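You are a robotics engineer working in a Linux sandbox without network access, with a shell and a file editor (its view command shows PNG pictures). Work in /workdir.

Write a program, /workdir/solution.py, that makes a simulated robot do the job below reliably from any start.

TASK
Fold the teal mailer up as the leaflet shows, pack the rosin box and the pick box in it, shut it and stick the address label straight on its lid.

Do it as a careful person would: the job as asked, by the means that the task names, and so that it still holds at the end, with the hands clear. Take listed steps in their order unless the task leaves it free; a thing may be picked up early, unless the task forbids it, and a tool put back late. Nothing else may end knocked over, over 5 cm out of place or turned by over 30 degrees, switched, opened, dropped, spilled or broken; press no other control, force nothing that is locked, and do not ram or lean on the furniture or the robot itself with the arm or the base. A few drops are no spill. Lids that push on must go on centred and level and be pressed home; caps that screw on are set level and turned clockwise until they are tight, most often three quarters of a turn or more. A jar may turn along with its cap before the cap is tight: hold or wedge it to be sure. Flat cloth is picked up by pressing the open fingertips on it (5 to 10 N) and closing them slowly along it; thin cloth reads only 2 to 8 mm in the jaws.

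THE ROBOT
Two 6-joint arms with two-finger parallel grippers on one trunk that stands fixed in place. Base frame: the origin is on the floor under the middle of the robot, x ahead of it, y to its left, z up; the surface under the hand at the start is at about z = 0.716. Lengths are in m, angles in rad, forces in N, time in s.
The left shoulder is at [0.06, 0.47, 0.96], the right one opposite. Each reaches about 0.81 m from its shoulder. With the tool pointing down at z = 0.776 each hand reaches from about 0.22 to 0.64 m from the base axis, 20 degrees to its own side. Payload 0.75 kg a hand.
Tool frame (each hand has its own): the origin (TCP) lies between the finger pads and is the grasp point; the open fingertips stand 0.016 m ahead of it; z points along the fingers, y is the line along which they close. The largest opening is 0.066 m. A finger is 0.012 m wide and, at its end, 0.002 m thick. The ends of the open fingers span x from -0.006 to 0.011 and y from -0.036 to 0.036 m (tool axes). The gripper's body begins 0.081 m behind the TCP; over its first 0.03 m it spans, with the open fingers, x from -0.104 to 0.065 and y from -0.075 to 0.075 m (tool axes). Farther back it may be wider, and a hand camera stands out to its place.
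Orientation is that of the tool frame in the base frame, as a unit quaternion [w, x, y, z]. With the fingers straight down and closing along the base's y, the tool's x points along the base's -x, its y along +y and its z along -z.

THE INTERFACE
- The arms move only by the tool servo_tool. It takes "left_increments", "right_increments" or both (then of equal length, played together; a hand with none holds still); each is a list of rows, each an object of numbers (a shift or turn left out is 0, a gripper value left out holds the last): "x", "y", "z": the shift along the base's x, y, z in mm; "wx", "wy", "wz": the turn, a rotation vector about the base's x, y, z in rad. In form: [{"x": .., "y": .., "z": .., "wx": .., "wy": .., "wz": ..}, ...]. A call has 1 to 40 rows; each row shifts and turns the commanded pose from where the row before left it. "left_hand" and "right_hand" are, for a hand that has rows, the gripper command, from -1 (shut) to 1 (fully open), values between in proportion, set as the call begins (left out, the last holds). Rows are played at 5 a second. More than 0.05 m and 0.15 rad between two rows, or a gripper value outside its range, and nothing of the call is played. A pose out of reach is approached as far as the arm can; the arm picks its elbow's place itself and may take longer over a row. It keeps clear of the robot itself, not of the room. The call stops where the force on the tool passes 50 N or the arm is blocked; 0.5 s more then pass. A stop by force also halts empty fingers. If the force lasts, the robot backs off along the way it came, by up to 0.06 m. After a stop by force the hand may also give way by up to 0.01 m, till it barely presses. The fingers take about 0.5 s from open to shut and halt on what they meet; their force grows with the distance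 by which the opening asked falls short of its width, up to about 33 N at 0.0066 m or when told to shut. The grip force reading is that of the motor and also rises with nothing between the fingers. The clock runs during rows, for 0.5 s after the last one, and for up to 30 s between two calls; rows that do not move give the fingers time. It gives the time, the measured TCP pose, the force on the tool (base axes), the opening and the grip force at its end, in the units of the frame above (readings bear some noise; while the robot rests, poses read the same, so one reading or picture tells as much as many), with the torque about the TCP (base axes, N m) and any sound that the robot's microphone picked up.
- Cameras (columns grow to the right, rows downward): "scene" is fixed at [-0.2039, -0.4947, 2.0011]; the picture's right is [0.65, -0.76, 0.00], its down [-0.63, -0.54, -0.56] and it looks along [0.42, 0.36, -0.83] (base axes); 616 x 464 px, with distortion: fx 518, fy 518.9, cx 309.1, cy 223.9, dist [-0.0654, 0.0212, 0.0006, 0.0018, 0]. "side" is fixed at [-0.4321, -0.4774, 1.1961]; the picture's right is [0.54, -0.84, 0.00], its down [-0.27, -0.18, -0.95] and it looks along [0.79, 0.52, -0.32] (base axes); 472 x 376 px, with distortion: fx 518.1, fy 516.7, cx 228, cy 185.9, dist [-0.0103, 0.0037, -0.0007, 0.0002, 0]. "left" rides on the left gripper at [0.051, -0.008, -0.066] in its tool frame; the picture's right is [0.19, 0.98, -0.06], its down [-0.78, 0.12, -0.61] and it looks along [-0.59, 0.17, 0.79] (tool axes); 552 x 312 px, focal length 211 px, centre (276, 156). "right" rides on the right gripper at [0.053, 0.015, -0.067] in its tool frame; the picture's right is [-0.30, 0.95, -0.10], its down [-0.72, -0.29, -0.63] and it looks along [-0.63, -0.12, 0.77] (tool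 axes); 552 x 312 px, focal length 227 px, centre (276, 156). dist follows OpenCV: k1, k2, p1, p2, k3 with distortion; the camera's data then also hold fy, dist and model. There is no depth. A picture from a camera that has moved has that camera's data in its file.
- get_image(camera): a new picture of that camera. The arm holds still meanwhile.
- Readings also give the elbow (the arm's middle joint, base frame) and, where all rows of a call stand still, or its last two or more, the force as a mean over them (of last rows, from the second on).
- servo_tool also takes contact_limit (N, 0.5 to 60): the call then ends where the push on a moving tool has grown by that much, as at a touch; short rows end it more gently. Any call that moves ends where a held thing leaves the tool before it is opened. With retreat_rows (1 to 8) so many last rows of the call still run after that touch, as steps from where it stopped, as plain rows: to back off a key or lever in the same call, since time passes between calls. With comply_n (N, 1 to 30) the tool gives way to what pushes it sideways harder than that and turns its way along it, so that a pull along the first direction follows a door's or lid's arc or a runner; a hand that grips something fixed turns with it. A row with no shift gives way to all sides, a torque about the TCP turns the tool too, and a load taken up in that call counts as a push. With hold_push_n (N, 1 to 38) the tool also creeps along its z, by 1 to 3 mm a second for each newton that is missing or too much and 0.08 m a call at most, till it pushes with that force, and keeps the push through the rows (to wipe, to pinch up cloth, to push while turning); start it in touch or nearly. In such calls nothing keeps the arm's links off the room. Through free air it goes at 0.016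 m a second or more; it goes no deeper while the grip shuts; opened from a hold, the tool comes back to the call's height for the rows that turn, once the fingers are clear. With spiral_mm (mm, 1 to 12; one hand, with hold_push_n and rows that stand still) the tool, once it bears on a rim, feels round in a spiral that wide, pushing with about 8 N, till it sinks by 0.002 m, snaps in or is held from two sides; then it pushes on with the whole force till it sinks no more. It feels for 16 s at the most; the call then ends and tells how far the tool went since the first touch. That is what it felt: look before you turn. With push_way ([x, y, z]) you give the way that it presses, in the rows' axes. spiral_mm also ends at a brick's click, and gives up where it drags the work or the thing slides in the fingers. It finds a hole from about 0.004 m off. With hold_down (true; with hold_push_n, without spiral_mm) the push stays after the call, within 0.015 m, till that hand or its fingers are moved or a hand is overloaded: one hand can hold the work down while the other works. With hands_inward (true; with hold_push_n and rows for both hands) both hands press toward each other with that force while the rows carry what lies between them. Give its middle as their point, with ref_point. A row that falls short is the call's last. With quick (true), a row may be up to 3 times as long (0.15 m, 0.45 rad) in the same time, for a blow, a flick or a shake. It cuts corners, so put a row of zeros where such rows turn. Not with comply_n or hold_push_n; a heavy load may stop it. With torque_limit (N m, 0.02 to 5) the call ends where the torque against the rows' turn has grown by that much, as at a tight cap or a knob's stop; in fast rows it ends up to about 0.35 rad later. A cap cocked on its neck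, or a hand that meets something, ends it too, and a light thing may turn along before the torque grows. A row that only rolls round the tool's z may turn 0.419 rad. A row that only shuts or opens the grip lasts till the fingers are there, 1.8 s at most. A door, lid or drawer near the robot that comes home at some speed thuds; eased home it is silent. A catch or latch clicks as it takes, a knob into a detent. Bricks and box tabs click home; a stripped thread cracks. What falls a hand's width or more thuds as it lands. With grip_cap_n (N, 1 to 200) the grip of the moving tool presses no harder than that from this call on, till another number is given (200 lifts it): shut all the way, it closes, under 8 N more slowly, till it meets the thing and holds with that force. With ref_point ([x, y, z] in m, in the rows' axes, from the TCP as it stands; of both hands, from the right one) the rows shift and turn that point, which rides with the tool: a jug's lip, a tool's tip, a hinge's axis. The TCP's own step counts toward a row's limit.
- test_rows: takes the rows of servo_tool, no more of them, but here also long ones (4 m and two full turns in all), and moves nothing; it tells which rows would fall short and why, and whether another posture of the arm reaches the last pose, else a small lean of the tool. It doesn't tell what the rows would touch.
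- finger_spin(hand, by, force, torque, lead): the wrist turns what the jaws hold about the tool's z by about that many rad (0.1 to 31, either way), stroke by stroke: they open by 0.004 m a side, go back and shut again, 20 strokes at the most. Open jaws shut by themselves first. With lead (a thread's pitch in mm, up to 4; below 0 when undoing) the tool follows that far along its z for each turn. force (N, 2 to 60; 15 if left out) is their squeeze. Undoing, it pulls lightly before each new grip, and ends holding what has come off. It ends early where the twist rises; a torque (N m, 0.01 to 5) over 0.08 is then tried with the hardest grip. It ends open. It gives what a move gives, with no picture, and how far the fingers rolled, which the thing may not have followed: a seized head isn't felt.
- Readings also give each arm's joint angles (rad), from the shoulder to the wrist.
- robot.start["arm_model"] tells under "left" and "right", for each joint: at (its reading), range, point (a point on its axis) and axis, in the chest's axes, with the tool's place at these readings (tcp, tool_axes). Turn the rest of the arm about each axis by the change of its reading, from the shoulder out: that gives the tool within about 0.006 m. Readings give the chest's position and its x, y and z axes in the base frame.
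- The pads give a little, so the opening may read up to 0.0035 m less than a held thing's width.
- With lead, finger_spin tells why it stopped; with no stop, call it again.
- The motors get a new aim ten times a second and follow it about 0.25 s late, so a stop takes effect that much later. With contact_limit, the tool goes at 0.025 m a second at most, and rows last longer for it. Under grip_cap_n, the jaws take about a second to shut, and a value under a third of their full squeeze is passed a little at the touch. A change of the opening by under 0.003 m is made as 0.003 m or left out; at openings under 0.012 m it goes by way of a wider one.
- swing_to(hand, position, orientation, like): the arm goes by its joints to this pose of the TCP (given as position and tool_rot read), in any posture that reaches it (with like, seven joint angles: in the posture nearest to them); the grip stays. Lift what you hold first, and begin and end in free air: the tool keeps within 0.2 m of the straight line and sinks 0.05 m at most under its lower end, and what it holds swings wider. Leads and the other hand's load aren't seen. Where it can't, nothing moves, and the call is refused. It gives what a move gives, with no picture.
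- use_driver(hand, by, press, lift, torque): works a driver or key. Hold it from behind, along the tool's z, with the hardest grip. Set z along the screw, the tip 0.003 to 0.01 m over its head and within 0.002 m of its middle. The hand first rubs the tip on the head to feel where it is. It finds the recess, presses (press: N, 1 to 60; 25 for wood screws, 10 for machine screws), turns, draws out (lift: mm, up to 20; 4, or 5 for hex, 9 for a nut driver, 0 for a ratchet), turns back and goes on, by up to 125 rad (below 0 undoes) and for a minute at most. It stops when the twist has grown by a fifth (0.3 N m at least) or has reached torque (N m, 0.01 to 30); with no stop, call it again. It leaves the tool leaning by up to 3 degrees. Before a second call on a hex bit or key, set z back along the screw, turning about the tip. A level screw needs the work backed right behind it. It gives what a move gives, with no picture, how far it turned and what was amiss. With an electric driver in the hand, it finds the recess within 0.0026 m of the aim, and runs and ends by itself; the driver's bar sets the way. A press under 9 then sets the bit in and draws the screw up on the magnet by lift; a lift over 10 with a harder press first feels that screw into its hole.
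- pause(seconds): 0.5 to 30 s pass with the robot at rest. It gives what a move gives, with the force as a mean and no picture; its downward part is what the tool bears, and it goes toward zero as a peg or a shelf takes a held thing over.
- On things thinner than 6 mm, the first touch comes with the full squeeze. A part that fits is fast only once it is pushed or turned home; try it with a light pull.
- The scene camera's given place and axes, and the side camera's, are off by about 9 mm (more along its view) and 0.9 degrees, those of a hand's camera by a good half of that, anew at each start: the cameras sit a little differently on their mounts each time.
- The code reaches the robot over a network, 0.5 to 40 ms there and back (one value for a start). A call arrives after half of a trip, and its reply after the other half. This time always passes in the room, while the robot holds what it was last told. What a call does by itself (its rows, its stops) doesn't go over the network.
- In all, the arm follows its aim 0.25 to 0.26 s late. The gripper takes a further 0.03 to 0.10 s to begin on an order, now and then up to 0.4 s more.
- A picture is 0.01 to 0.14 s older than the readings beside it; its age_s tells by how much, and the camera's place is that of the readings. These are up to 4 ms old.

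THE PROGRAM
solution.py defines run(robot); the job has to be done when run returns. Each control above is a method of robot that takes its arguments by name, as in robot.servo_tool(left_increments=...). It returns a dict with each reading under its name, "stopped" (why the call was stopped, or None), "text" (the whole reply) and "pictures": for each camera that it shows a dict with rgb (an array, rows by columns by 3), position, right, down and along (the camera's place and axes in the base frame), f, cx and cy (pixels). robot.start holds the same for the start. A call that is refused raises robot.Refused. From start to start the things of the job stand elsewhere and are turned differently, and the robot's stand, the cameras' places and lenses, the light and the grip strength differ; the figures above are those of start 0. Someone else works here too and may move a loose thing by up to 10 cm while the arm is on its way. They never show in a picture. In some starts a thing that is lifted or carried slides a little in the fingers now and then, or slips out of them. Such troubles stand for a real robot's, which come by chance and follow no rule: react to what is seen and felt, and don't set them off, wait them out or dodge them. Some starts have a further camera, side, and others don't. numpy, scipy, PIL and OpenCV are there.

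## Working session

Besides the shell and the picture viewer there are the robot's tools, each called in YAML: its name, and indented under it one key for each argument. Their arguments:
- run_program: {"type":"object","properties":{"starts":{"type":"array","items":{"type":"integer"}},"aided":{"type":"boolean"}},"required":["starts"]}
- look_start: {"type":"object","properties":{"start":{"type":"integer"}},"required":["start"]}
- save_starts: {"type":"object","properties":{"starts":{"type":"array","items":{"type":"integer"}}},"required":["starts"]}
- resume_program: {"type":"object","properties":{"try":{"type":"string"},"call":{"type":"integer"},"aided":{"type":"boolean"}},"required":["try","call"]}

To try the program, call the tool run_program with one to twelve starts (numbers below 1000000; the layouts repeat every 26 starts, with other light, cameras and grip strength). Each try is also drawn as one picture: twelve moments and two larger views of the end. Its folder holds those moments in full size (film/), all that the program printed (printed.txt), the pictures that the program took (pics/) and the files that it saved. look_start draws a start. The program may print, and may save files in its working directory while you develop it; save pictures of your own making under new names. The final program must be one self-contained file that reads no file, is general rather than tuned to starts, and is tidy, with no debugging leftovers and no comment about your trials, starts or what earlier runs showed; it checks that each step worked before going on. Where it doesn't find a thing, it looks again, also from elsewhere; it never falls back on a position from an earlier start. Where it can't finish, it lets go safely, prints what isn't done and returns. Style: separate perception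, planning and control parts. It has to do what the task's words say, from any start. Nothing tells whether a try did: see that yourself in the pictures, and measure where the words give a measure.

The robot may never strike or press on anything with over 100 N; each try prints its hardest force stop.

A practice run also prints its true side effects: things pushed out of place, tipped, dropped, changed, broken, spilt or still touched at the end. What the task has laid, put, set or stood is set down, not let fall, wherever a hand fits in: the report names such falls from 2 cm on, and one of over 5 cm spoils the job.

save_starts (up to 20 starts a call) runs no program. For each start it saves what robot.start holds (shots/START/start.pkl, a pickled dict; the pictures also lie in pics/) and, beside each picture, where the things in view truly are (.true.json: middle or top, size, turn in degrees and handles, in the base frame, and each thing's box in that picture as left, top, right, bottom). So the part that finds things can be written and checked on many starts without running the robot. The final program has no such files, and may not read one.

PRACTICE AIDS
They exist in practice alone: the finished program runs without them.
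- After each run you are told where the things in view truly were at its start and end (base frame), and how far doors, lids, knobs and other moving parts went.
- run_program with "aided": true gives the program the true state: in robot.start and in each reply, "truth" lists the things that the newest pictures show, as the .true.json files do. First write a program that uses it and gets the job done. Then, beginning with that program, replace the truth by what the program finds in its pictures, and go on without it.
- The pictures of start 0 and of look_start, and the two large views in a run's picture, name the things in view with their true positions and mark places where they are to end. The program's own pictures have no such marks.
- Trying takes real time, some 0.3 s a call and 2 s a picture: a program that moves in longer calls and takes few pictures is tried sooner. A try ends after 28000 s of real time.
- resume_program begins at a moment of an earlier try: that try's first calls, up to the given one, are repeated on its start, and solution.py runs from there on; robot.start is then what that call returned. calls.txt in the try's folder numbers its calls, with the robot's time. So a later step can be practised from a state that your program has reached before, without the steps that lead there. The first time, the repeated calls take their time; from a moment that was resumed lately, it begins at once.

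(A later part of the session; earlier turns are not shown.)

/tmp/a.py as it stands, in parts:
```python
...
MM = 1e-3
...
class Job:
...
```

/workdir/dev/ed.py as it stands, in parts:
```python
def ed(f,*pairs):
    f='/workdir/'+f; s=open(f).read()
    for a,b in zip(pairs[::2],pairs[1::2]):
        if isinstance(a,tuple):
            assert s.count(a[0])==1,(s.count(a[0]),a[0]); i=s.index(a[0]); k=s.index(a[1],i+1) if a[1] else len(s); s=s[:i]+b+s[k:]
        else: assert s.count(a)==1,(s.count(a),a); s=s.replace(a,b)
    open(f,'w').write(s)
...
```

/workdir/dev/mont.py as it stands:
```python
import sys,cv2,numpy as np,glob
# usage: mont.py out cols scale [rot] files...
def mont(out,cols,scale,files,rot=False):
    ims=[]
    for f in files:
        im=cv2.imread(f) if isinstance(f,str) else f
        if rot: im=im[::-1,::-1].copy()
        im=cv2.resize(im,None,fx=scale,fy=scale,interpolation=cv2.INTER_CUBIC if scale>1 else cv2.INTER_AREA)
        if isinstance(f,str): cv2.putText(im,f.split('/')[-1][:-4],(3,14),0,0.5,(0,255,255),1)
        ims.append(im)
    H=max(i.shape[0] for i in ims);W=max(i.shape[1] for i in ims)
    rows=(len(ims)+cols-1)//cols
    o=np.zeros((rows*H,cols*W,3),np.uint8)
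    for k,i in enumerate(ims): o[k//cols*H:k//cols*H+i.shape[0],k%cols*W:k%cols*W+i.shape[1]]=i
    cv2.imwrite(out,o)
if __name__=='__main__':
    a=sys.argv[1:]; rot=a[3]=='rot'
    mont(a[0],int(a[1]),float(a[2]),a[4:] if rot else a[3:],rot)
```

```bash
cd /workdir && for f in dev/sim.py dev/devlib.py dev/common.py dev/b.sh dev/s.sh dev/v.sh dev/show.sh dev/ed.py dev/lib.py; do echo "#### $f"; cat $f; done
```

```text
#### dev/sim.py
"""My own rough stand-in for the robot, for checking paths. usage: sim.py start [key=value..]"""
import sys,os,glob,json,pickle,time,base64,zlib,numpy as np,cv2,mujoco
from scipy.spatial.transform import Rotation as Rot
from scipy.spatial import ConvexHull
OPT=dict(ratio=.545,band=10,stiff=.32,mu=1.,mut=.45,err=0.,seed=0,src='/workdir/solution.py',out='/tmp/sim',resume='',call=0)
for kv in sys.argv[2:]:
    k,v=kv.split('='); OPT[k]=type(OPT.get(k,''))(v)
G={}; exec(compile(open(OPT['src']).read(),OPT['src'],'exec'),G); G['OPT']=OPT
Pose,PANELS,CREASES,HANDS,DEG,MM=(G[k] for k in'Pose PANELS CREASES HANDS DEG MM'.split())
f=lambda v:' '.join(f'{x:.6g}' for x in np.ravel(v)); quat=lambda R:f(Rot.from_matrix(R).as_quat()[[3,0,1,2]])
def truth_of(n):
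    T={}
    for g in glob.glob(f'/workdir/shots/{n}/pics/*.true.json'):
        for t in json.load(open(g))['things']: T[t['name']]=t
    return T
def build(start,T,kin):
    assets=[]; DARK='.12 .12 .13 1'
    def mesh(name,pts,rgba,extra=''):
        assets.append(f'<mesh name="{name}" vertex="{f(pts)}"/>'); return f'<geom name="{name}" type="mesh" mesh="{name}" rgba="{rgba}" {extra}/>'
    def box(name,lo,hi,rgba=DARK,extra=''):
        lo,hi=np.array(lo,float),np.array(hi,float); return f'<geom name="{name}" type="box" pos="{f((lo+hi)/2)}" size="{f(abs(hi-lo)/2)}" rgba="{rgba}" {extra}/>'
    m=T['teal mailer']; zt=m['foot_top_z'][0]; yq=lambda t:quat(Rot.from_euler('z',t['yaw'],degrees=True).as_matrix())
    W=f'<geom name="table" type="plane" pos="0 0 {zt}" size="2 2 1" rgba=".75 .52 .36 1" friction="{OPT["mut"]}"/>'+box('deck',(-.3,-.6,.78),(.172,.6,.82))
    def panel(n,origin):
        p=PANELS[n]; o=p.outline.copy(); s=''; at=p.pivot if p.parent else np.zeros(3)
        if p.parent:
            rad=np.cross([0,0,1],p.axis); on=abs((o-p.pivot)@rad)<1e-5; L=np.ptp(o[on]@p.axis); k=OPT['stiff']*L
            s=f'<joint name="{n}" axis="{f(p.axis)}" range="-2.2 2.97" stiffness="{k}" frictionloss="{k*OPT["band"]*DEG}" damping="{k*.06}" armature="2e-5" solreffriction=".004 1" solimpfriction=".9999 .9999 .001" solreflimit=".004 1" solimplimit=".99 .99 .001"/>'
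        s+=mesh(n,np.vstack([o-at+[0,0,z] for z in(-.00145,.00145)]),'.16 .58 .56 1',f'density="170" friction="{min(.4,OPT["mut"])}" contype="2" conaffinity="15"')
        return f'<body name="{n}" '+(f'pos="{f(at-origin)}">' if p.parent else f'pos="{f(m["centre"][:2])} {zt+.0015}" quat="{yq(m)}"><freejoint/>')+s+''.join(panel(c,at) for c in CREASES if PANELS[c].parent==n)+'</body>'
    W+=panel('floor',0)
    for n,c,mass in(('rosin box','.62 .1 .1 1',.03),('pick box','.92 .76 .1 1',.04),('label feeder','.2 .2 .22 1',.8)):
        t=T[n]; h=np.array(t['size'])/2
        W+=f'<body name="{n}" pos="{f(t["centre"][:2])} {zt+h[2]}" quat="{yq(t)}">'+('<freejoint/>' if mass<.5 else '')+box(n,-h,h,c,f'mass="{mass}" friction=".45" conaffinity="15"')
        W+=(box('label',(-.03,-.0825,h[2]),(.03,.0025,h[2]+.0006),'.95 .95 .95 1','conaffinity="15"') if mass>.5 else box(n+' band',(-h[0]*.9,-h[1]*.35,h[2]),(h[0]*.9,h[1]*.35,h[2]+.0002),'.95 .95 .92 1','contype="0" conaffinity="0" mass="0"'))+'</body>'
    act=eq=''
    for h,bit in zip(HANDS,(4,8)):
        k=kin[h]; H=h[0].upper(); col=f'contype="{bit}" conaffinity="{15-bit}" mass="0" friction="{OPT["mu"]}"'; prev=np.zeros(3); KP=[100,265,227,78,37,10.]
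        for i in range(6):
            W+=f'<body pos="{f(k.points[i]-prev)}" gravcomp="1"><inertial pos="0 0 0" mass=".3" diaginertia=".001 .001 .001"/><joint name="{h}{i}" axis="{f(k.axes[i])}" damping="{KP[i]*.1}" armature="{KP[i]*.0015}" frictionloss="{KP[i]*[2.5,19,8,4,4,5][i]*1e-3*[1,.4,.5,1,1,1][i]}" solimpfriction=".9999 .9999 .001"/>'; prev=k.points[i]
            act+=f'<position joint="{h}{i}" kp="{KP[i]}"/>'
            if i in(1,2): W+=f'<geom name="{H}.arm{i}" type="box" size=".02 .02" fromto="0 0 0 {f(k.points[2*i]-prev)}" rgba="{DARK}" {col}/>'
        tip=k.tool*G['TIP']; W+=f'<body name="{h} tip" pos="{f(tip.p-prev)}" quat="{quat(tip.R)}">'; cy=-8 if h=='left' else 14
        for n,lo,hi in(('rail',(-20,-75,-112),(20,75,-90)),('cam',(42,cy-10,-103),(63,cy+10,-84)),('motor',(-38,-19,-146),(10,19,-112)),('bracket',(-115,-25,-149),(-62,25,-112)),('wrist',(-28,-28,-235),(28,28,-146))):
            W+=box(f'{H}.{n}',np.array(lo)*MM,np.array(hi)*MM,DARK,col)
        for s,nm in((1,'p'),(-1,'m')):
            pts=[(x,s*y,0) for x in(-5,5) for y in(-.18,1.2)]+[(x,s*y,-58) for x in(-25,16.8) for y in(5,26)]+[(x,s*y,-90) for x in(-20,17) for y in(5,26)]
            W+=f'<body gravcomp="1"><inertial pos="0 0 0" mass=".05" diaginertia="1e-5 1e-5 1e-5"/><joint name="{h}{nm}" type="slide" axis="0 {s} 0" range="0 .033" damping="40" armature=".2"/>'+mesh(f'{H}.f{nm}',np.array(pts)*MM,DARK,col)+'</body>'
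        W+='</body>'*7; eq+=f'<joint joint1="{h}p" joint2="{h}m" solref=".004 1" solimp=".99 .99 .001"/>'; act+=f'<position joint="{h}p" kp="20000" forcerange="-66 66"/>'
    return mujoco.MjModel.from_xml_string(f'<mujoco><compiler angle="radian"/><option timestep=".002" integrator="implicitfast" cone="elliptic" impratio="30" tolerance="1e-7"/><default><geom solref=".005 1" solimp=".98 .995 .001" conaffinity="0"/></default><asset>{"".join(assets)}</asset><worldbody>{W}</worldbody><equality>{eq}</equality><actuator>{act}</actuator></mujoco>'),zt
class Sim:
    class Refused(Exception): pass
    def __init__(s,n):
        s.start=st=pickle.load(open(f'/workdir/shots/{n}/start.pkl','rb')); s.T={**truth_of(13),**truth_of(n)}; s.k={h:G['Kinematics'](st,h) for h in HANDS}
        if 'at' in OPT: x,y,yaw=eval(OPT['at']); s.T['teal mailer'].update(centre=[x,y,0],yaw=yaw)
        if 'feeder' in OPT: x,y,yaw=eval(OPT['feeder']); s.T['label feeder'].update(centre=[x,y,0],yaw=yaw)
        s.m,s.zt=build(st,s.T,s.k); m=s.m; s.d=mujoco.MjData(m); rng=np.random.default_rng(OPT['seed']+int(n))
        s.qa={h:m.joint(h+'0').qposadr[0] for h in HANDS}; s.cq=np.array([m.joint(c).qposadr[0] for c in CREASES]); s.cj=np.array([m.joint(c).id for c in CREASES]); s.k0=m.jnt_stiffness[s.cj].copy()
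        s.off={h:rng.normal(size=6)*[.01,.015,.015,.02,.02,.02]*OPT['err'] for h in HANDS}; s.set=np.zeros(len(CREASES)); s.lock=set(); s.aim={}; s.cmd={}; s.cap={h:33 for h in HANDS}; s.want={h:.033 for h in HANDS}; s.n=0; s.film={}; s.saves={}
        s.cam={c:G['View'](c,p).stated for c,p in st['pictures'].items()}; s.camerr={c:rng.normal(size=6)*([.003]*3+[.005]*3)*OPT['err'] for c in s.cam}
        for i,h in enumerate(HANDS):
            q=s.k[h].read(st); s.cam[h]=s.k[h].forward(q).inverse()*s.cam[h]; s.aim[h]=q+s.sag(h,q); s.cmd[h]=s.k[h].forward(s.aim[h])
            s.d.qpos[s.qa[h]:s.qa[h]+8]=np.r_[q+s.off[h]-s.k[h].rest,.033,.033]; s.d.ctrl[7*i:7*i+7]=s.d.qpos[s.qa[h]:s.qa[h]+7]
        mujoco.mj_forward(m,s.d); s.names=[m.geom(i).name for i in range(m.ngeom)]; s.faces=[]
            if m.geom_type[g]==0: V=np.array([(x,y,z) for x in(.16,.78) for y in(-.7,.7) for z in(0,-.03)])
            elif m.geom_type[g]==6: V=np.array([(x,y,z) for x in(-1,1) for y in(-1,1) for z in(-1,1)])*m.geom_size[g]
            else: i=m.geom_dataid[g]; V=m.mesh_vert[m.mesh_vertadr[i]:][:m.mesh_vertnum[i]].astype(float)
            seen=set()
            for e in ConvexHull(V).equations:
                on=tuple(np.flatnonzero(abs(V@e[:3]+e[3])<2e-6))
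                if on in seen: continue
                seen.add(on); P=V[list(on)]; u=P[0]-P.mean(0); P=P[np.argsort(np.arctan2((P-P.mean(0))@np.cross(e[:3],u),(P-P.mean(0))@u))]; s.faces.append((g,P,e[:3]))
        st.update(s.read(),pictures={c:s.picture(c) for c in s.cam})
    KEEP='set lock aim cmd cap want n'.split()
    def save(s): s.saves[s.n]=pickle.dumps((s.d.qpos.copy(),s.d.ctrl.copy(),s.d.time,G['freeze']({k:getattr(s,k) for k in s.KEEP})))
    def load(s,b): s.d.qpos[:],s.d.ctrl[:],s.d.time,o=pickle.loads(b); s.__dict__.update(G['thaw'](o)); s.creases(0); mujoco.mj_forward(s.m,s.d); s.start={**s.start,**s.read(),'pictures':s.start['pictures']}
    def sag(s,h,q): return -np.array([0,3.6,1,15,3,0])*1e-3*s.k[h].gravity(q)
    def q(s,h): return s.d.qpos[s.qa[h]:s.qa[h]+6]+s.k[h].rest-s.off[h]
    def body(s,n): b=s.d.body(n); return Pose(b.xpos,b.xmat.reshape(3,3).copy())
    def truth(s):
        o=[dict(name='teal mailer '+G['TN'][c],now=s.d.qpos[a]/DEG) for c,a in zip(CREASES,s.cq)]
        for n in('floor','rosin box','pick box','label feeder'):
            b=s.body(n); nm='teal mailer' if n=='floor' else n; o.append(dict(name=nm,centre=b.p,yaw=b.yaw/DEG,tilt=round(np.arccos(min(1,b.R[2,2]))/DEG),size=s.T[nm]['size']))
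        return o+[dict(name='address label',centre=b([0,-.04,.038]),yaw=b.yaw/DEG,tilt=0,size=[.06,.085,0])]
    def force(s,h):
        a=s.m.joint(h+'0').dofadr[0]; return -np.linalg.lstsq(s.k[h].jacobian(s.q(h)).T,s.d.qfrc_actuator[a:a+6],rcond=.02)[0][:3]
    def read(s,text='',stopped=None):
        r=dict(stopped=stopped,text=text,pictures={},truth=s.truth(),t=s.d.time)
        for i,h in enumerate(HANDS):
            t=s.k[h].forward(s.q(h)); r.update({h+'_position':t.p,h+'_tool_rot':Rot.from_matrix(t.R).as_quat()[[3,0,1,2]],h+'_joint angles':np.insert(s.q(h),2,0),h+'_width':max(0,2*s.d.qpos[s.qa[h]+6]),h+'_contact_force':s.force(h),h+'_moment':[0,0,0],h+'_finger_force':abs(s.d.actuator_force[7*i+6])/2})
        return r
    def creases(s,dt):
        q=s.d.qpos[s.cq]; r=OPT['ratio']; e=q-s.set
        s.set=np.where(e>29*DEG,np.maximum(s.set,np.minimum(r*(q-29*DEG),q-29*DEG)),np.where(e<-38*DEG,np.minimum(s.set,np.maximum(r*(q+29*DEG),q+38*DEG)),s.set))
        s.set+=np.where(abs(e)>29*DEG,np.sign(e)*np.maximum(0,(r*.97*q-s.set)*np.sign(e)),0)*dt/12; s.m.qpos_spring[s.cq]=s.set; s.m.jnt_stiffness[s.cj]=s.k0; said=''
        for side,sg in(('left',-1),('right',1)):
            ix=[CREASES.index(f'{side} {p}') for p in('outer','top','inner')]; end=s.body('floor').inverse()(s.body(side+' inner')([sg*.0588,0,0]))
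            if side not in s.lock and sg*end[0]>.0845 and end[2]<.008 and q[ix].sum()>4.4: s.lock.add(side); said+='\nclick'
            if side in s.lock: s.m.qpos_spring[s.cq[ix]]=np.pi/2; s.m.jnt_stiffness[s.cj[ix]]=1
        return said
    def play(s,goal,T,touch):
        d=s.d; was=dict(s.aim); n=max(1,round(T/.04)); said=''
        for j in range(n):
            for i,h in enumerate(HANDS):
                if h in goal: s.aim[h]=was[h]+(goal[h]-was[h])*(j+1)/n; u=s.aim[h]-s.sg[h]+s.off[h]-s.k[h].rest; pl=np.array([0,.0114,.004,0,0,0]); d.ctrl[7*i:7*i+6]=np.clip(d.ctrl[7*i:7*i+6],u-pl,u+pl)
                d.ctrl[7*i+6]+=np.clip(s.want[h]-d.ctrl[7*i+6],-.003,.003); s.m.actuator_forcerange[7*i+6,0]=-2*s.cap[h]; d.ctrl[7*i+6]=max(d.ctrl[7*i+6],d.qpos[s.qa[h]+6]-(.0035 if s.cap[h]>8 else .0012))
            mujoco.mj_step(s.m,d,20); said+=s.creases(.04); F=np.zeros(6); tot={}
            for c,g in enumerate(d.contact.geom):
                a,b=sorted(s.names[i] for i in g)
                if a[1]=='.' or 'label' in a+b or 'deck' in(a,b): mujoco.mj_contactForce(s.m,d,c,F); tot[a,b]=tot.get((a,b),0)+F[0]
            for k,v in tot.items(): touch[k]=max(v,touch.get(k,0))
        return said
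    def servo_tool(s,**kw):
        s.save(); s.n+=1; rows={h:kw[h+'_increments'] for h in HANDS if h+'_increments' in kw}; text=''; touch={}; stopped=None; s.sg={}; assert len({len(r) for r in rows.values()})==1
        for h in rows:
            assert 1<=len(rows[h])<=40
            if h+'_hand' in kw: s.want[h]=(kw[h+'_hand']+1)*.0165-(.0033 if kw[h+'_hand']==-1 else 0)
            if 'grip_cap_n' in kw: s.cap[h]=min(33,kw['grip_cap_n'])
        for i in range(len(rows[h])):
            goal={}
            for h in rows:
                t=np.array([rows[h][i].get(k,0) for k in('x','y','z','wx','wy','wz')])*[1e-3,1e-3,1e-3,1,1,1]; assert np.linalg.norm(t[:3])<=.05 and np.linalg.norm(t[3:])<=.15
                k=s.k[h]; c=s.cmd[h].nudged(t); q=k.inverse(c,s.aim[h]); o=s.d.qpos[s.qa[h]+6]/MM
                P=(c*G['TIP'])(np.array([(x,y,z) for x in(-20,20) for y,z in((75,-90),(-75,-90),(75,-112),(-75,-112),(o+26,-58),(-o-26,-58))]+[(63,0,-90),(-115,25,-112),(-115,-25,-112),(-115,0,-149)])*MM)
                if q is None: text+=f'\nLIMIT out of reach {h} stretched'
                elif np.any(q<k.limits[:,0]) or np.any(q>k.limits[:,1]) or abs(q-s.aim[h]).max()>.7: text+=f'\nLIMIT out of reach {h} {q.round(2)}'
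                elif np.any((P[:,0]<.178)&(P[:,2]<.825)): text+=f'\nLIMIT out of reach {h} deck'
                else: goal[h]=q; s.cmd[h]=c; s.sg[h]=s.sag(h,q)
            text+=s.play(goal,.2,touch); s.film[s.n,i]=s.d.qpos.copy()
            if any(np.linalg.norm(s.force(h))>50 for h in rows) and max(touch.values(),default=0)>30:
                stopped='force'; text+='\nFORCE STOP'
                for h in rows: s.aim[h]=s.q(h)+s.sg[h]; s.cmd[h]=s.k[h].forward(s.aim[h])
                s.play({h:s.aim[h] for h in rows},.1,touch)
            if 'LIMIT' in text or stopped: break
        text+=s.play({},.5,touch); s.film[s.n,99]=s.d.qpos.copy(); sh=lambda n:G['SHORT'].get(n,n); by={}
        for (a,b),v in touch.items():
            if v>.05: a=a[0] if a[1:3]=='.f' else '!'+a; by[a,b]=max(v,by.get((a,b),0))
        return s.read(text+'\n{'+' '.join(f'{sh(a)}:{sh(b)}{v:.0f}' for (a,b),v in sorted(by.items()))+'}',stopped)
    def pause(s,seconds): s.save(); s.n+=1; return s.read(s.play({},seconds,{}))
    def render(s,pose,fo,cx,cy,w,h,skip=(),lines=False):
        im=np.full((h,w,3),(150,140,120),'f4'); zb=np.zeros((h,w),'f4'); light=np.array([-.3,.4,.87]); d=s.d
        for g,P,n in s.faces:
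            if s.names[g] in skip: continue
            R=d.geom_xmat[g].reshape(3,3); nw=R@n; Q=(P@R.T+d.geom_xpos[g]-pose.p)@pose.R; nc=nw@pose.R; off=Q[0]@nc
            if off>-1e-6 or Q[:,2].max()<.012: continue
            if Q[:,2].min()<.01:
                o=[]
                for a,b in zip(Q,np.roll(Q,-1,0)):
                    if a[2]>=.01: o.append(a)
                    if (a[2]>=.01)!=(b[2]>=.01): o.append(a+(b-a)*(.01-a[2])/(b[2]-a[2]))
                Q=np.array(o)
            U=Q[:,:2]/Q[:,2:]*fo+[cx,cy]; x0,y0=np.clip(U.min(0).astype(int),0,[w,h]); x1,y1=np.clip(U.max(0).astype(int)+2,0,[w,h])
            if x1<=x0 or y1<=y0: continue
            xs,ys=np.arange(x0,x1,dtype='f4')[None],np.arange(y0,y1,dtype='f4')[:,None]; dist=np.full((y1-y0,x1-x0),9,'f4')
            for a,b in zip(U,np.roll(U,-1,0)): e=((b-a)/(np.hypot(*(b-a))+1e-9)).tolist(); dist=np.minimum(dist,(xs-float(a[0]))*e[1]-(ys-float(a[1]))*e[0])
            iz=(nc[0]*(xs-cx)/fo+nc[1]*(ys-cy)/fo+nc[2])/off; k=(dist>=0)&(iz>zb[y0:y1,x0:x1]); zb[y0:y1,x0:x1][k]=iz[k]; c=s.m.geom_rgba[g,:3]*255*(.78+.25*nw@light)
            im[y0:y1,x0:x1][k]=c*(2.5 if lines and s.names[g][1]=='.' else 1)
            if lines: im[y0:y1,x0:x1][k&(dist<.6)]*=.6
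        return im.clip(0,255).astype('u1')
    def picture(s,c):
        p=s.start['pictures'][c]; h,w=p['rgb'].shape[:2]; st=s.cam[c]; tr=st.nudged(s.camerr[c])
        if c in HANDS: st=s.k[c].forward(s.q(c))*st; tr=s.k[c].forward(s.q(c)+s.off[c])*tr
        return dict(rgb=s.render(tr,p['f'],p['cx'],p['cy'],w,h,(c[0].upper()+'.cam',)),f=p['f'],cx=p['cx'],cy=p['cy'],position=st.p,right=st.R[:,0],down=st.R[:,1],along=st.R[:,2])
    def get_image(s,camera):
        if camera not in s.cam: raise s.Refused(camera)
        s.save(); s.n+=1; return dict(pictures={camera:s.picture(camera)},truth=s.truth())
if __name__=='__main__':
    t0=time.time(); sim=Sim(sys.argv[1])
    if 'show' in OPT:
        film=pickle.load(open(OPT['out']+'/film.pkl','rb')); out=[]
        for key in OPT['show'].split(','):
            n,i=(key.split('.')+['99'])[:2]; sim.d.qpos[:]=film.get((int(n),int(i)),film[int(n),99]); mujoco.mj_forward(sim.m,sim.d); M=sim.body('floor'); col=[]
            for eye in eval(OPT.get('eyes','[(3,-5,3),(6,0,.7)]')):
                c=M.p+[0,0,.06]+np.array(eval(OPT.get('aim','0,0,0')))*MM@M.R.T; z=-G['unit'](G['rotation']([0,0,M.yaw])@np.array(eye,float)); x=G['unit'](np.cross(z,[0,0,1])); im=sim.render(Pose(c-z*1.5,np.c_[x,np.cross(z,x),z]),1350*float(OPT.get('zoom',1)),170,140,340,260,('deck','L.arm1','R.arm1','L.arm2','R.arm2','label feeder','label'),True)[:,:,::-1].copy()
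                cv2.putText(im,key,(2,14),0,.5,(0,0,255),1); col.append(im)
            out.append(np.vstack(col))
        cv2.imwrite('/workdir/v/a.png',np.hstack(out)); sys.exit()
    if OPT['resume']:
        sim.load(pickle.load(open(OPT['resume']+'/saves.pkl','rb'))[OPT['call']]); G['STATE']=pickle.load(open(OPT['resume']+'/ck.pkl','rb'))[OPT['call']]
    os.makedirs(OPT['out'],exist_ok=True); os.chdir(OPT['out']); [os.remove(g) for g in glob.glob('*.jpg')]
    G['run'](sim); sim.save(); pickle.dump(sim.saves,open('saves.pkl','wb')); pickle.dump(sim.film,open('film.pkl','wb'))
    print(f'sim {sim.d.time:.0f}s real {time.time()-t0:.0f}s calls {sim.n} END',G['SPY'].state())
#### dev/devlib.py
# ---------------------------------------------------------------- development only
import pickle, base64, zlib, traceback, time
np.set_printoptions(linewidth=200, suppress=True)
TN={'front':'front wall','back':'back wall','lid':'lid','tuck':'tuck flap'}
for _s in HANDS: TN.update({f'{_s} front ear':f'{_s} front ear',f'{_s} back ear':f'{_s} back ear',f'{_s} outer':f'{_s} outer wall',f'{_s} top':f'{_s} wall top',f'{_s} inner':f'{_s} inner wall',f'{_s} wing':f'{_s} lid wing'})
SHORT={n:''.join(w[0] for w in n.split()).upper() if ' ' in n else n for n in TN}
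iv=lambda v:','.join(str(int(round(x))) for x in v)
class Spy:
    def __init__(s,robot):
        s.robot=robot; s.start=robot.start; s.Refused=robot.Refused; s.n=0; s.f=open('log.txt','w'); s.T={}; s.world=None; s.pics=[]; s.take(robot.start); s.goal={}; s.old=[]; s.wid={}
    def p(s,*a): print(*a,file=s.f,flush=True)
    def take(s,r):
        for t in r.get('truth') or []: s.T[t['name']]=t
        s.fresh={t['name'] for t in r.get('truth') or []}
    def state(s):
        m=s.T.get('teal mailer')
        if not m: return ''
        return ' '.join(f"{SHORT[n]}={s.T['teal mailer '+t]['now']:.0f}"+('' if 'teal mailer '+t in s.fresh else '?') for n,t in TN.items() if abs(s.T.get('teal mailer '+t,{}).get('now',0))>0.6)+f" M{','.join(str(round(v*1e3)) for v in m['centre'])}/{m['yaw']:.0f}"+(f"/tilt{m['tilt']}" if m['tilt'] else '')+('' if 'teal mailer' in s.fresh else '?')
    def servo_tool(s,**kw):
        r=s.robot.servo_tool(**kw); s.n+=1; s.take(r); s.last=kw; s.r=r
        return r
    def after(s):
        r=s.r; w=s.world; o=f'{s.n} '
        for h in HANDS:
            if h+'_increments' in s.last:
                t=w.mailer.inverse()*w.tip(h); o+=f"{h[0].upper()} {iv(t.p*1e3)} "
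                e=w.mailer.R.T@(w.tip(h).p-s.goal[h].p)*1e3 if h in s.goal else np.zeros(3); F=w.mailer.R.T@r[h+'_contact_force']
                o+=(f"e{iv(e)} " if np.linalg.norm(e)>2 else '')+(f"F{iv(F)} " if np.linalg.norm(F)>9 else '')+(f"w{r[h+'_width']*1e3:.1f} " if abs(r[h+'_width']-s.wid.get(h,9))>4e-4 else ''); s.wid[h]=r[h+'_width']
        ex=[l for l in r['text'].split('\n') if not l.startswith(('left_','right_','t:','chest','stops so')) and 'allow' not in l]
        st=s.state().split(); old=getattr(s,'old',[]); s.old=st; s.p(' '.join(o.split()).replace('[ ','[').replace(' ]',']').replace('. ',' ').replace('.]',']'),'|',*[v for v in st if v not in old and v[:-1] not in old],*[e[:130] for e in ex if len(e)>2])
    def get_image(s,camera):
        r=s.robot.get_image(camera=camera); s.n+=1; s.take(r); s.lastpic=r['pictures'][camera]
        if s.world is not None: s.pics.append(dict(n=s.n,camera=camera,data=r['pictures'][camera],world=pickle.dumps(freeze(s.world)),truth=dict(s.T)))
        return r
    def __getattr__(s,k):
        def f(**kw):
            r=getattr(s.robot,k)(**kw); s.n+=1; s.take(r); s.p(s.n,k,[l for l in r['text'].split('\n') if not l.startswith(('left_','right_','t:','chest'))]); return r
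        return f
def freeze(o):
    if isinstance(o,Spy): return ('@spy',)
    if type(o).__name__ in globals() and isinstance(globals()[type(o).__name__],type) and hasattr(o,'__dict__'): return ('@',type(o).__name__,id(o),{k:freeze(v) for k,v in o.__dict__.items()})
    if isinstance(o,dict): return {k:freeze(v) for k,v in o.items() if k not in('pictures',)}
    if isinstance(o,list): return [freeze(v) for v in o]
    return o
def thaw(o,spy=None,memo=None):
    memo={} if memo is None else memo
    if isinstance(o,tuple) and len(o) and isinstance(o[0],str) and o[0]=='@spy': return spy
    if isinstance(o,tuple) and len(o) and isinstance(o[0],str) and o[0]=='@':
        if o[2] not in memo:
            c=globals()[o[1]]; x=memo[o[2]]=c.__new__(c); x.__dict__.update({k:thaw(v,spy,memo) for k,v in o[3].items()})
        return memo[o[2]]
    if isinstance(o,dict): return {k:thaw(v,spy,memo) for k,v in o.items()}
    if isinstance(o,list): return [thaw(v,spy,memo) for v in o]
    return o
def overlay(world,view,raw=None):
    im=np.ascontiguousarray((view.rgb if raw is None else raw)[:,:,::-1]).astype('u1'); im=cv2.resize(im,None,fx=2,fy=2,interpolation=cv2.INTER_CUBIC); world.place(view)
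    poses=panel_poses(world.mailer,world.creases)
    for n,pn in PANELS.items():
        P=poses[n](pn.outline)
        for a,b in zip(P,np.roll(P,-1,0)):
            Q=a+np.linspace(0,1,max(2,int(np.linalg.norm(b-a)/0.004)))[:,None]*(b-a)
            for u in view.project(Q[view.shows(Q,0)]): cv2.circle(im,tuple((u*2+.5).round().astype(int).tolist()),1,(255,255,255),-1)
    if hasattr(view,'matches'):
        for u,n,o,f in zip(*view.matches[:4]): cv2.circle(im,tuple(((u+n*o*f)*2+.5).round().astype(int).tolist()),2,(0,255,0) if f and abs(o)<1.2 else (0,0,255),-1)
    return im[::-1,::-1] if view.camera in HANDS else im
def instrument(spy):
    call,move,see=Arms._call,Arms.move,World.see_mailer
    def _call(self,**kw):
        r=call(self,**kw); spy.world=self.world; spy.after(); return r
    def _move(self,paths,*a,**kw):
        autock(self)
        spy.goal={h:p if isinstance(p,Pose) else list(p)[-1] for h,p in paths.items()}; return move(self,paths,*a,**kw)
    def _see(self,view,*a,**kw):
        t0={h:self.mailer.inverse()(self.tip(h).p) for h in HANDS}; r=see(self,view,*a,**kw)
        spy.p(spy.n,'see',view.camera,r[0],round(r[1],2),'est',(self.mailer.p*1e3).round(1),round(self.mailer.yaw/DEG,1),'dtip',*[((self.mailer.inverse()(self.tip(h).p)-t0[h])*1e3).round(1) for h in HANDS if h==view.camera],' '.join(f'{SHORT[n]}={v/DEG:.0f}' for n,v in self.creases.items() if abs(v)>0.02))
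        cv2.imwrite(f'o{spy.n:03d}_{view.camera}.jpg',overlay(self,view)); return r
    Arms._call,Arms.move,World.see_mailer=_call,_move,_see
def checkpoint(name,obj):
    open(f'ck_{name}.txt','w').write(f'{SPY.n}\n'+base64.b64encode(zlib.compress(pickle.dumps((SPY.n,SPY.T,freeze(obj))))).decode()); SPY.p('CHECKPOINT',name,SPY.n)
CK={}
def autock(a):
    SPY.a=a; CK[SPY.n]=base64.b64encode(zlib.compress(pickle.dumps((SPY.n,SPY.T,freeze(getattr(SPY,'job',None) if 'job' in SPY.__dict__ else a))),1)).decode()
def restore():
    SPY.n,T,o=pickle.loads(zlib.decompress(base64.b64decode(STATE))); SPY.T={**T,**SPY.T}; return thaw(o,SPY)
def snap(*cams):
    for c in cams:
        im=SPY.get_image(camera=c)['pictures'][c]['rgb'][:,:,::-1]; cv2.imwrite(f's{SPY.n:03d}_{c}.jpg',im[::-1,::-1] if c in HANDS else im,[1,95])
    SPY.p(SPY.n,'snap',*cams,'|',SPY.state())
def run(robot):
    global SPY
    SPY=Spy(robot); instrument(SPY)
    try: main(SPY)
    except Exception: SPY.p(traceback.format_exc())
    finally:
        pickle.dump(SPY.pics,open('pics.pkl','wb'))
        if 'a' in SPY.__dict__: autock(SPY.a)
        pickle.dump(CK,open('ck.pkl','wb'))
#### dev/common.py
def aim(z,x):
    z=unit(z); x=unit(np.asarray(x,float)-z*(np.asarray(x,float)@z)); return np.c_[x,cross(z,x),z]
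def lean(deg,toward): return np.sin(deg*DEG)*unit(np.r_[toward[:2],0])-np.cos(deg*DEG)*EZ
def sync(w,spread=1): w.assume_creases({n:SPY.T['teal mailer '+t]['now'] for n,t in TN.items() if 'teal mailer '+t in SPY.T},spread)
def now(n): return SPY.T['teal mailer '+TN[n]]['now']
def true_survey(self,hand,**kw):
    w=self.world; sync(w,1.5)
    if 'OPT' in globals():
        m=SPY.T['teal mailer']; w.state[w.at['mailer']]=np.r_[m['centre'][:2],SPY.robot.zt+.0015,0,0,m['yaw']*DEG]
        for h in HANDS: w.state[w.at[h,'backlash']]=0
    else: w.loosen_mailer(4*MM,.025); w.see_mailer(self.arms.look(hand))
def begin(robot):
    Job.survey=true_survey; j=Job(robot)
    if 'STATE' in globals():
        o=restore()
        if isinstance(o,Arms): j.arms,j.world=o,o.world
        else: j=o
    else:
        j.survey('left'); j.arms.move({h:j.poses(h,[Place(230,-40,150,out=20,fore=10)]) for h in HANDS},free=True)
    SPY.job=j; return j
#### dev/b.sh
#!/bin/bash
# b.sh "python statements using j" [run dir, call] : build solution.py for the robot
cd /workdir; (cat src/*.py dev/devlib.py dev/common.py; echo "def main(robot):"; echo "    j=begin(robot); $1") > solution.py
if [ -n "$3" ]; then python3 -c "
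import pickle;c=pickle.load(open('$2/ck.pkl','rb'))
assert $3 in c,sorted(c)
print('\nSTATE=%r'%c[$3])" >> solution.py; elif [ -n "$2" ]; then echo "STATE='$(tail -1 $2)'" >> solution.py; fi; python3 -m py_compile solution.py
#### dev/s.sh
#!/bin/bash
# s.sh "python statements using j" outname [sim options] : run in my stand-in
cd /workdir; export OMP_NUM_THREADS=1 OPENBLAS_NUM_THREADS=1; C="$1"; O=/tmp/$2; shift 2
(cat src/*.py dev/devlib.py dev/common.py; echo "def main(robot):"; echo "    j=begin(robot); $C") > $O.py
python3 dev/sim.py ${ST:-13} src=$O.py out=$O at=.37,0,-90 feeder=.4,-.45,-90 "$@" ; cut -c1-${CUT:-200} $O/log.txt | tail -${TAIL:-200}
#### dev/v.sh
#!/bin/bash
cd /workdir; O=/tmp/$1; K=$2; shift 2; python3 dev/sim.py ${ST:-13} src=$O.py out=$O show=$K "$@"
#### dev/show.sh
#!/bin/bash
# show.sh [cols] [scale] : log and montage of the snaps of the last run
cd /workdir; python3 -c "import cv2,numpy;cv2.imwrite(\"v/a.png\",numpy.zeros((8,8),\"u1\"))"; D=${3:-$(ls -d runs/* | tail -1)}; echo $D; cut -c1-260 $D/log.txt
ls $D/s[0-9]*.jpg >/dev/null 2>&1 && python3 dev/mont.py v/a.png ${1:-3} ${2:-0.8} $D/s[0-9]*.jpg
#### dev/ed.py
def ed(f,*pairs):
    f='/workdir/'+f; s=open(f).read()
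    for a,b in zip(pairs[::2],pairs[1::2]):
        if isinstance(a,tuple):
            assert s.count(a[0])==1,(s.count(a[0]),a[0]); i=s.index(a[0]); k=s.index(a[1],i+1) if a[1] else len(s); s=s[:i]+b+s[k:]
        else: assert s.count(a)==1,(s.count(a),a); s=s.replace(a,b)
    open(f,'w').write(s)
J,P,C,PL,M='src/f_job.py','src/c_perception.py','src/d_control.py','src/e_planning.py','src/b_models.py'
import sys; exec(sys.stdin.read())
#### dev/lib.py
import glob,pickle,sys,json,os
src=''.join(open(f).read() for f in sorted(glob.glob('/workdir/src/*.py')))+open('/workdir/dev/devlib.py').read()
exec(compile(src,'all','exec'),globals())
```

```bash
cd /workdir && grep -n "def calib" -A32 runs/017_start13/solution.py | cut -c1-220; tail -12 solution.py | cut -c1-600
```

```text
857:def calib(robot):
858-    w=World(robot.start); a=Arms(robot,w); robot.world=w
859-    views=[View(c,d) for c,d in robot.start['pictures'].items()]
860-    sc,pose=locate_blank(w,views); SPY.p('blank',sc,pose.p,pose.yaw/DEG); w.assume_mailer(pose,0.012,0.05)
861-    park={h:Pose([0.3,-SG[h]*0.3,0.98],aim(-EZ,-EX)) for h in HANDS}
862-    a.move(park,free=True)
863-    for c in('scene','side'):
864-        if c in robot.start['pictures']: w.see_mailer(a.look(c))
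865-    for h in HANDS:
866-        s=SG[h]
867-        for p,z,x in(((s*40,70,170),lean(5,-EY),-EY),((s*30,0,130),lean(15,-s*EX),(s*.5,-1,0)),((s*10,60,110),lean(0,EX),s*EX),((s*120,30,70),lean(25,-s*EX),s*EX),
868-                     ((s*130,-40,70),lean(10,-EY),(s*.6,1,0)),((s*100,-30,60),lean(10,-s*EX),(s*1,0,0)),((s*120,80,60),lean(30,-s*EX),-EY),((s*130,20,90),lean(5,s*EX),(-s*.6,-1,0))):
869-            a.move({h:w.mailer*Pose(np.array(p)*MM,aim(z,x))},free=True); v=a.look(h)
870-            if p[2]>120: SPY.p('fingers',w.see_fingers(v),(w[h,'mount']*1e3).round(1))
871-            w.see_mailer(v)
872-        a.move({h:park[h]},free=True); SPY.p('servo',(a.servos[h].state*1e3).round(1))
873-    return a
874-def sync(w):
875-    """take the mailer's creases from the truth"""
876-    w.assume_creases({n:SPY.T['teal mailer '+t]['now'] for n,t in TN.items() if 'teal mailer '+t in SPY.T},1)
877-def at(w,p,z,x): return w.mailer*Pose(np.array(p,float)*MM,aim(z,x))
878-def finger(w,p,z,x,opening=0.066):
879-    """pose that puts the LOWER finger's tip at p (mailer mm)"""
880-    t=at(w,p,z,x); y=t.R[:,1]; y=y if y[2]>0 else -y
881-    return t.shifted(y*opening/2)
882-def hold(a,h,p,z,x,f=6):
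883-    w=a.world; p=np.array(p,float)
884-    a.reach({h:[at(w,p+[0,0,70],z,x),at(w,p+[0,0,8],z,x)]},grip={h:0},within=3*MM)
885-    a.move({h:[at(w,p+[0,0,1.5],z,x)]*2},speed=0.02,push={h:[0*EZ,-EZ*f]})
886-def now(n): return SPY.T['teal mailer '+TN[n]]['now']
887-def arc(w,name,p,deg,**others):
888-    """mailer-frame position (mm), radial and normal directions of a panel's flat point at an angle"""
889-    ang=dict(w.creases); ang[name]=deg*DEG
def begin(robot):
    Job.survey=true_survey; j=Job(robot)
    if 'STATE' in globals():
        o=restore()
        if isinstance(o,Arms): j.arms,j.world=o,o.world
        else: j=o
    else:
        j.survey('left'); j.arms.move({h:j.poses(h,[Place(230,-40,150,out=20,fore=10)]) for h in HANDS},free=True)
    SPY.job=j; return j
def main(robot):
    j=begin(robot); j.drag(Pose([.375,0.04,j.world.mailer.p[2]],rotation(-EZ*np.pi/2))); j.survey('right'); j.survey('left'); j.fold_front_wall('left'); snap('scene','right')
STATE='eJzEewk41VsXt0yZ5znJPM8zOftvPqbMc+YpZMqUJElmKgkpQ0iTSkgSzj4yZYiUjJVMmYoKlVT60Dlu995u932/93uez9PT7/iftdZ/rb3XWnvttbcY4qw6EYLNH0OBI5nCaZShnq5+3P6uPn6ewZkbD4gDXP09M//8PI3U3TMgNNgz0zFTGI30SXFcgOHtaCTtBpmM4OwhNDKtlXWMlP+FZxpxiE8kjupB9xBLohghGqm7NGHxqXsIjXifCa33jV71TCM65HowE91gp76pRxpxqI9faKYhQRqFV2BgqHNoYJBz5A8Z07s97DlvkK1/2JDAkugZlkYeHBjiE8DtFhixoa030c8PvEk2ubrw+j32Di7nbs5bZz9h8nJdlKf39k2C4vfXvkz7pf70YVN9qR2e3uToBtOGTbW8KQwJvCn/osY68bqp62ow/DQ83D4BIT4enjh9fvVNGtG6UbjBC7o4QIE6gEZS1nVsq1L5wzacco0SNNbEbGfQSNX6YH1+xrepE26owtLIgnzc9/9k/R+/44wfinj6balad/1FlRuC2Nflx3PVmL2Ox8u/+mMW1uVHjqHLmA6jkc0Hn
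```

```bash
cd /workdir && python3 dev/ed.py <<'E'
ed(J,'grip_cap_n=4) / MM','grip_cap_n=6) / MM')
E
dev/b.sh "j.drag(Pose([.375,0.04,j.world.mailer.p[2]],rotation(-EZ*np.pi/2))); j.survey('right'); j.survey('left'); j.fold_front_wall('left'); snap('scene','right')" runs/007_start13/ck_cal.txt; echo ok
```

```text
ok
```

resume_program:
  try: "runs/007_start13"
  call: 37
  aided: true

```text
start 13: the program ran to its end; ended at 58 s after 0 calls; force stops 0; side effects: none; picture: runs/018_start13/film.png
truly, at the start (base frame, m): teal mailer middle [0.331, 0.014, 0.727], turned -101.0 degrees; rosin box middle [0.228, 0.272, 0.736], turned -67.0 degrees; teal mailer inside top [0.335, 0.013, 0.729], turned -101.0 degrees; pick box middle [0.398, 0.339, 0.735], turned 32.0 degrees; address label middle [0.462, -0.254, 0.801], turned -101.0 degrees; teal mailer right outer wall middle [0.308, -0.109, 0.727], turned to -0.0 degrees (shut 90.0, open 0.0); teal mailer right wall top middle [0.301, -0.143, 0.727], turned to 0.0 degrees (shut 90.0, open 0.0); teal mailer right back ear middle [0.393, -0.113, 0.727], turned to 0.0 degrees (shut 90.0, open 0.0); teal mailer right inner wall middle [0.295, -0.177, 0.727], turned to 0.0 degrees (shut 90.0, open 0.0); teal mailer right front ear middle [0.227, -0.082, 0.727], turned to -0.0 degrees (shut 90.0, open 0.0); teal mailer back wall middle [0.415, -0.002, 0.727], turned to -0.0 degrees (shut 90.0, open 0.0); teal mailer right lid wing middle [0.478, -0.12, 0.727], turned to 0.0 degrees (shut 90.0, open 0.0); teal mailer front wall middle [0.247, 0.03, 0.727], turned to 0.0 degrees (shut 90.0, open 0.0); teal mailer lid middle [0.497, -0.017, 0.727], turned to -0.0 degrees (shut 90.0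, open 0.0); label feeder middle [0.502, -0.262, 0.763], turned -101.0 degrees; teal mailer left inner wall middle [0.366, 0.205, 0.727], turned to 0.0 degrees (shut 90.0, open 0.0)
truly, at the end (base frame, m): teal mailer middle [0.331, 0.014, 0.727], turned -101.0 degrees; rosin box middle [0.228, 0.272, 0.736], turned -67.0 degrees; teal mailer inside top [0.335, 0.013, 0.729], turned -101.0 degrees; pick box middle [0.398, 0.339, 0.735], turned 32.0 degrees; address label middle [0.462, -0.254, 0.801], turned -101.0 degrees; teal mailer left inner wall middle [0.366, 0.205, 0.727], turned to 0.0 degrees (shut 90.0, open 0.0); teal mailer right inner wall middle [0.295, -0.177, 0.727], turned to 0.0 degrees (shut 90.0, open 0.0); teal mailer left wall top middle [0.36, 0.171, 0.727], turned to 0.0 degrees (shut 90.0, open 0.0); teal mailer right wall top middle [0.301, -0.143, 0.727], turned to 0.0 degrees (shut 90.0, open 0.0); teal mailer left front ear middle [0.269, 0.141, 0.727], turned to -0.0 degrees (shut 90.0, open 0.0); label feeder middle [0.502, -0.262, 0.763], turned -101.0 degrees; teal mailer left outer wall middle [0.354, 0.137, 0.727], turned to -0.0 degrees (shut 90.0, open 0.0); teal mailer right outer wall middle [0.308, -0.109, 0.727], turned to -0.0 degrees (shut 90.0, open 0.0); teal mailer right back ear middle [0.393, -0.113, 0.727], turned to 0.0 degrees (shut 90.0, open 0.0); teal mailer left back ear middle [0.434, 0.111, 0.727], turned to 0.0 degrees (shut 90.0, open 0.0); teal mailer right front ear middle [0.227, -0.082, 0.727], turned to -0.0 degrees (shut 90.0, open 0.0)
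truly, parts that move: teal mailer right outer wall turns from 90 (shut) to 0 (open) degrees: -0 at the start, -0 to -0 on the way, -0 at the end; teal mailer right wall top turns from 90 (shut) to 0 (open) degrees: 0 at the start, 0 to 0 on the way, 0 at the end; teal mailer right back ear turns from 90 (shut) to 0 (open) degrees: 0 at the start, 0 to 0 on the way, 0 at the end; teal mailer right inner wall turns from 90 (shut) to 0 (open) degrees: 0 at the start, 0 to 0 on the way, 0 at the end; teal mailer right front ear turns from 90 (shut) to 0 (open) degrees: -0 at the start, -0 to -0 on the way, -0 at the end; teal mailer back wall turns from 90 (shut) to 0 (open) degrees: -0 at the start, -0 to -0 on the way, -0 at the end; teal mailer right lid wing turns from 90 (shut) to 0 (open) degrees: 0 at the start, 0 to 0 on the way, 0 at the end; teal mailer front wall turns from 90 (shut) to 0 (open) degrees: 0 at the start, 0 to 0 on the way, 0 at the end
```

```bash
cd /workdir && dev/show.sh 2 1
```

```text
runs/018_start13
Traceback (most recent call last):
  File "solution.py", line 1028, in run
    try: main(SPY)
         ~~~~^^^^^
  File "solution.py", line 1055, in main
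    j=begin(robot); j.drag(Pose([.375,0.04,j.world.mailer.p[2]],rotation(-EZ*np.pi/2))); j.survey('right'); j.survey('left'); j.fold_front_wall('left'); snap('scene','right')
  File "solution.py", line 1046, in begin
    Job.survey=true_survey; j=Job(robot)
                              ~~~^^^^^^^
  File "solution.py", line 798, in __init__
    self.world = World(robot.start)
                 ~~~~~^^^^^^^^^^^^^
  File "solution.py", line 361, in __init__
    * View(hand, start["pictures"][hand]).stated for hand in HANDS}
                 ~~~~~~~~~~~~~~~~~^^^^^^
KeyError: 'left'
```

```bash
cd /workdir && python3 dev/ed.py <<'E'
ed('dev/common.py',"Job.survey=true_survey; j=Job(robot)","Job.survey=true_survey; j=Job.__new__(Job) if 'STATE' in globals() else Job(robot)")
E
dev/b.sh "j.drag(Pose([.375,0.04,j.world.mailer.p[2]],rotation(-EZ*np.pi/2))); j.survey('right'); j.survey('left'); j.fold_front_wall('left'); snap('scene','right')" runs/007_start13/ck_cal.txt; echo ok
```

```text
ok
```

resume_program:
  try: "runs/007_start13"
  call: 37
  aided: true

```text
start 13: the program ran to its end; ended at 112 s after 25 calls; force stops 0; side effects: none; picture: runs/019_start13/film.png
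truly, at the start (base frame, m): teal mailer middle [0.331, 0.014, 0.727], turned -101.0 degrees; rosin box middle [0.228, 0.272, 0.736], turned -67.0 degrees; teal mailer inside top [0.335, 0.013, 0.729], turned -101.0 degrees; pick box middle [0.398, 0.339, 0.735], turned 32.0 degrees; address label middle [0.462, -0.254, 0.801], turned -101.0 degrees; teal mailer right outer wall middle [0.308, -0.109, 0.727], turned to -0.0 degrees (shut 90.0, open 0.0); teal mailer right wall top middle [0.301, -0.143, 0.727], turned to 0.0 degrees (shut 90.0, open 0.0); teal mailer right back ear middle [0.393, -0.113, 0.727], turned to 0.0 degrees (shut 90.0, open 0.0); teal mailer right inner wall middle [0.295, -0.177, 0.727], turned to 0.0 degrees (shut 90.0, open 0.0); teal mailer right front ear middle [0.227, -0.082, 0.727], turned to -0.0 degrees (shut 90.0, open 0.0); teal mailer back wall middle [0.415, -0.002, 0.727], turned to -0.0 degrees (shut 90.0, open 0.0); teal mailer right lid wing middle [0.478, -0.12, 0.727], turned to 0.0 degrees (shut 90.0, open 0.0); teal mailer front wall middle [0.247, 0.03, 0.727], turned to 0.0 degrees (shut 90.0, open 0.0); teal mailer lid middle [0.497, -0.017, 0.727], turned to -0.0 degrees (shut 90.0, open 0.0); label feeder middle [0.502, -0.262, 0.763], turned -101.0 degrees; teal mailer left inner wall middle [0.366, 0.205, 0.727], turned to 0.0 degrees (shut 90.0, open 0.0)
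truly, at the end (base frame, m): teal mailer middle [0.406, 0.04, 0.727], turned -94.0 degrees; rosin box middle [0.228, 0.272, 0.736], turned -67.0 degrees; teal mailer inside top [0.41, 0.04, 0.729], turned -94.0 degrees; pick box middle [0.398, 0.339, 0.735], turned 32.0 degrees; address label middle [0.462, -0.254, 0.801], turned -101.0 degrees; teal mailer left front ear middle [0.33, 0.159, 0.735], turned to -0.0 degrees (shut 90.0, open 0.0); teal mailer left outer wall middle [0.414, 0.165, 0.727], turned to 0.1 degrees (shut 90.0, open 0.0); teal mailer front wall middle [0.322, 0.045, 0.735], turned to 14.4 degrees (shut 90.0, open 0.0); teal mailer left wall top middle [0.416, 0.2, 0.727], turned to -0.1 degrees (shut 90.0, open 0.0); teal mailer left inner wall middle [0.418, 0.234, 0.727], turned to -0.1 degrees (shut 90.0, open 0.0); teal mailer right inner wall middle [0.394, -0.154, 0.727], turned to -0.0 degrees (shut 90.0, open 0.0); teal mailer right wall top middle [0.396, -0.119, 0.727], turned to 0.0 degrees (shut 90.0, open 0.0); teal mailer left back ear middle [0.497, 0.148, 0.727], turned to 0.2 degrees (shut 90.0, open 0.0); teal mailer right outer wall middle [0.398, -0.085, 0.727], turned to 0.2 degrees (shut 90.0, open 0.0); teal mailer right front ear middle [0.316, -0.068, 0.735], turned to -0.1 degrees (shut 90.0, open 0.0); label feeder middle [0.502, -0.262, 0.763], turned -101.0 degrees
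truly, parts that move: teal mailer right outer wall turns from 90 (shut) to 0 (open) degrees: -0 at the start, -0 to 0.3 on the way, 0.2 at the end; teal mailer right wall top turns from 90 (shut) to 0 (open) degrees: 0 at the start, 0 to 0 on the way, 0 at the end; teal mailer right back ear turns from 90 (shut) to 0 (open) degrees: 0 at the start, 0 to 0 on the way, 0 at the end; teal mailer right inner wall turns from 90 (shut) to 0 (open) degrees: 0 at the start, 0 to 0 on the way, -0 at the end; teal mailer right front ear turns from 90 (shut) to 0 (open) degrees: -0 at the start, -0.1 to -0 on the way, -0.1 at the end; teal mailer back wall turns from 90 (shut) to 0 (open) degrees: -0 at the start, -0.1 to -0 on the way, 0 at the end; teal mailer right lid wing turns from 90 (shut) to 0 (open) degrees: 0 at the start, 0 to 0.1 on the way, 0.1 at the end; teal mailer front wall turns from 90 (shut) to 0 (open) degrees: 0 at the start, 0 to 38.7 on the way, 14.4 at the end
```

```bash
cd /workdir && dev/show.sh 2 1
```

```text
runs/019_start13
38 L -81,10,11 w0.0 R 80,10,12 w0.0 | M331,14,727/-101
39 L -118,33,3 e-5,3,1 R 44,62,1 F5,-5,9 | M374,41,727/-92
40 L -159,0,129 R 160,-1,131 |
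41 L -160,-1,129 w65.3 R 161,0,131 w65.3 |
42 see right 216 0.93 est [377.8  40.6 726.9] -91.9 dtip [0.4 2.3 0.5] 
43 see left 255 0.94 est [377.3  41.3 726.9] -92.0 dtip [0.7 0.3 0.1] 
44 L -49,-87,30 |
45 see left 53 0.83 est [376.5  40.8 726.9] -91.8 dtip [-1.1  0.9 -0. ] 
46 L -50,-86,7 |
47 L -51,-86,0 F3,2,24 |
48 L -51,-85,0 F2,2,18 w62.0 |
49 L -47,-75,20 e3,3,-1 F-9,-9,25 w61.1 | front=39 M378,39,727/-90
50 L -48,-53,47 w64.0 | front=14 M402,40,750/-90/tilt4
51 L -50,-87,65 | LO=1 M401,41,727/-90
52 see left 90 0.57 est [392.9  40.5 727. ] -89.0 dtip [ -5.5 -15.3  -0.8] front=13
53 R 56,32,11 w0.0 |
54 R 56,31,1 F-2,3,16 |
55 L -51,-81,8 |
56 L -54,22,8 e-4,-4,-6 | M407,40,727/-93
57 pause []
58 L -101,-47,105 | M407,40,727/-94
59 R 56,32,14 | M406,40,727/-94
60 R 229,-40,149 |
62 snap scene right | front=14 M406,40,727/-94
```

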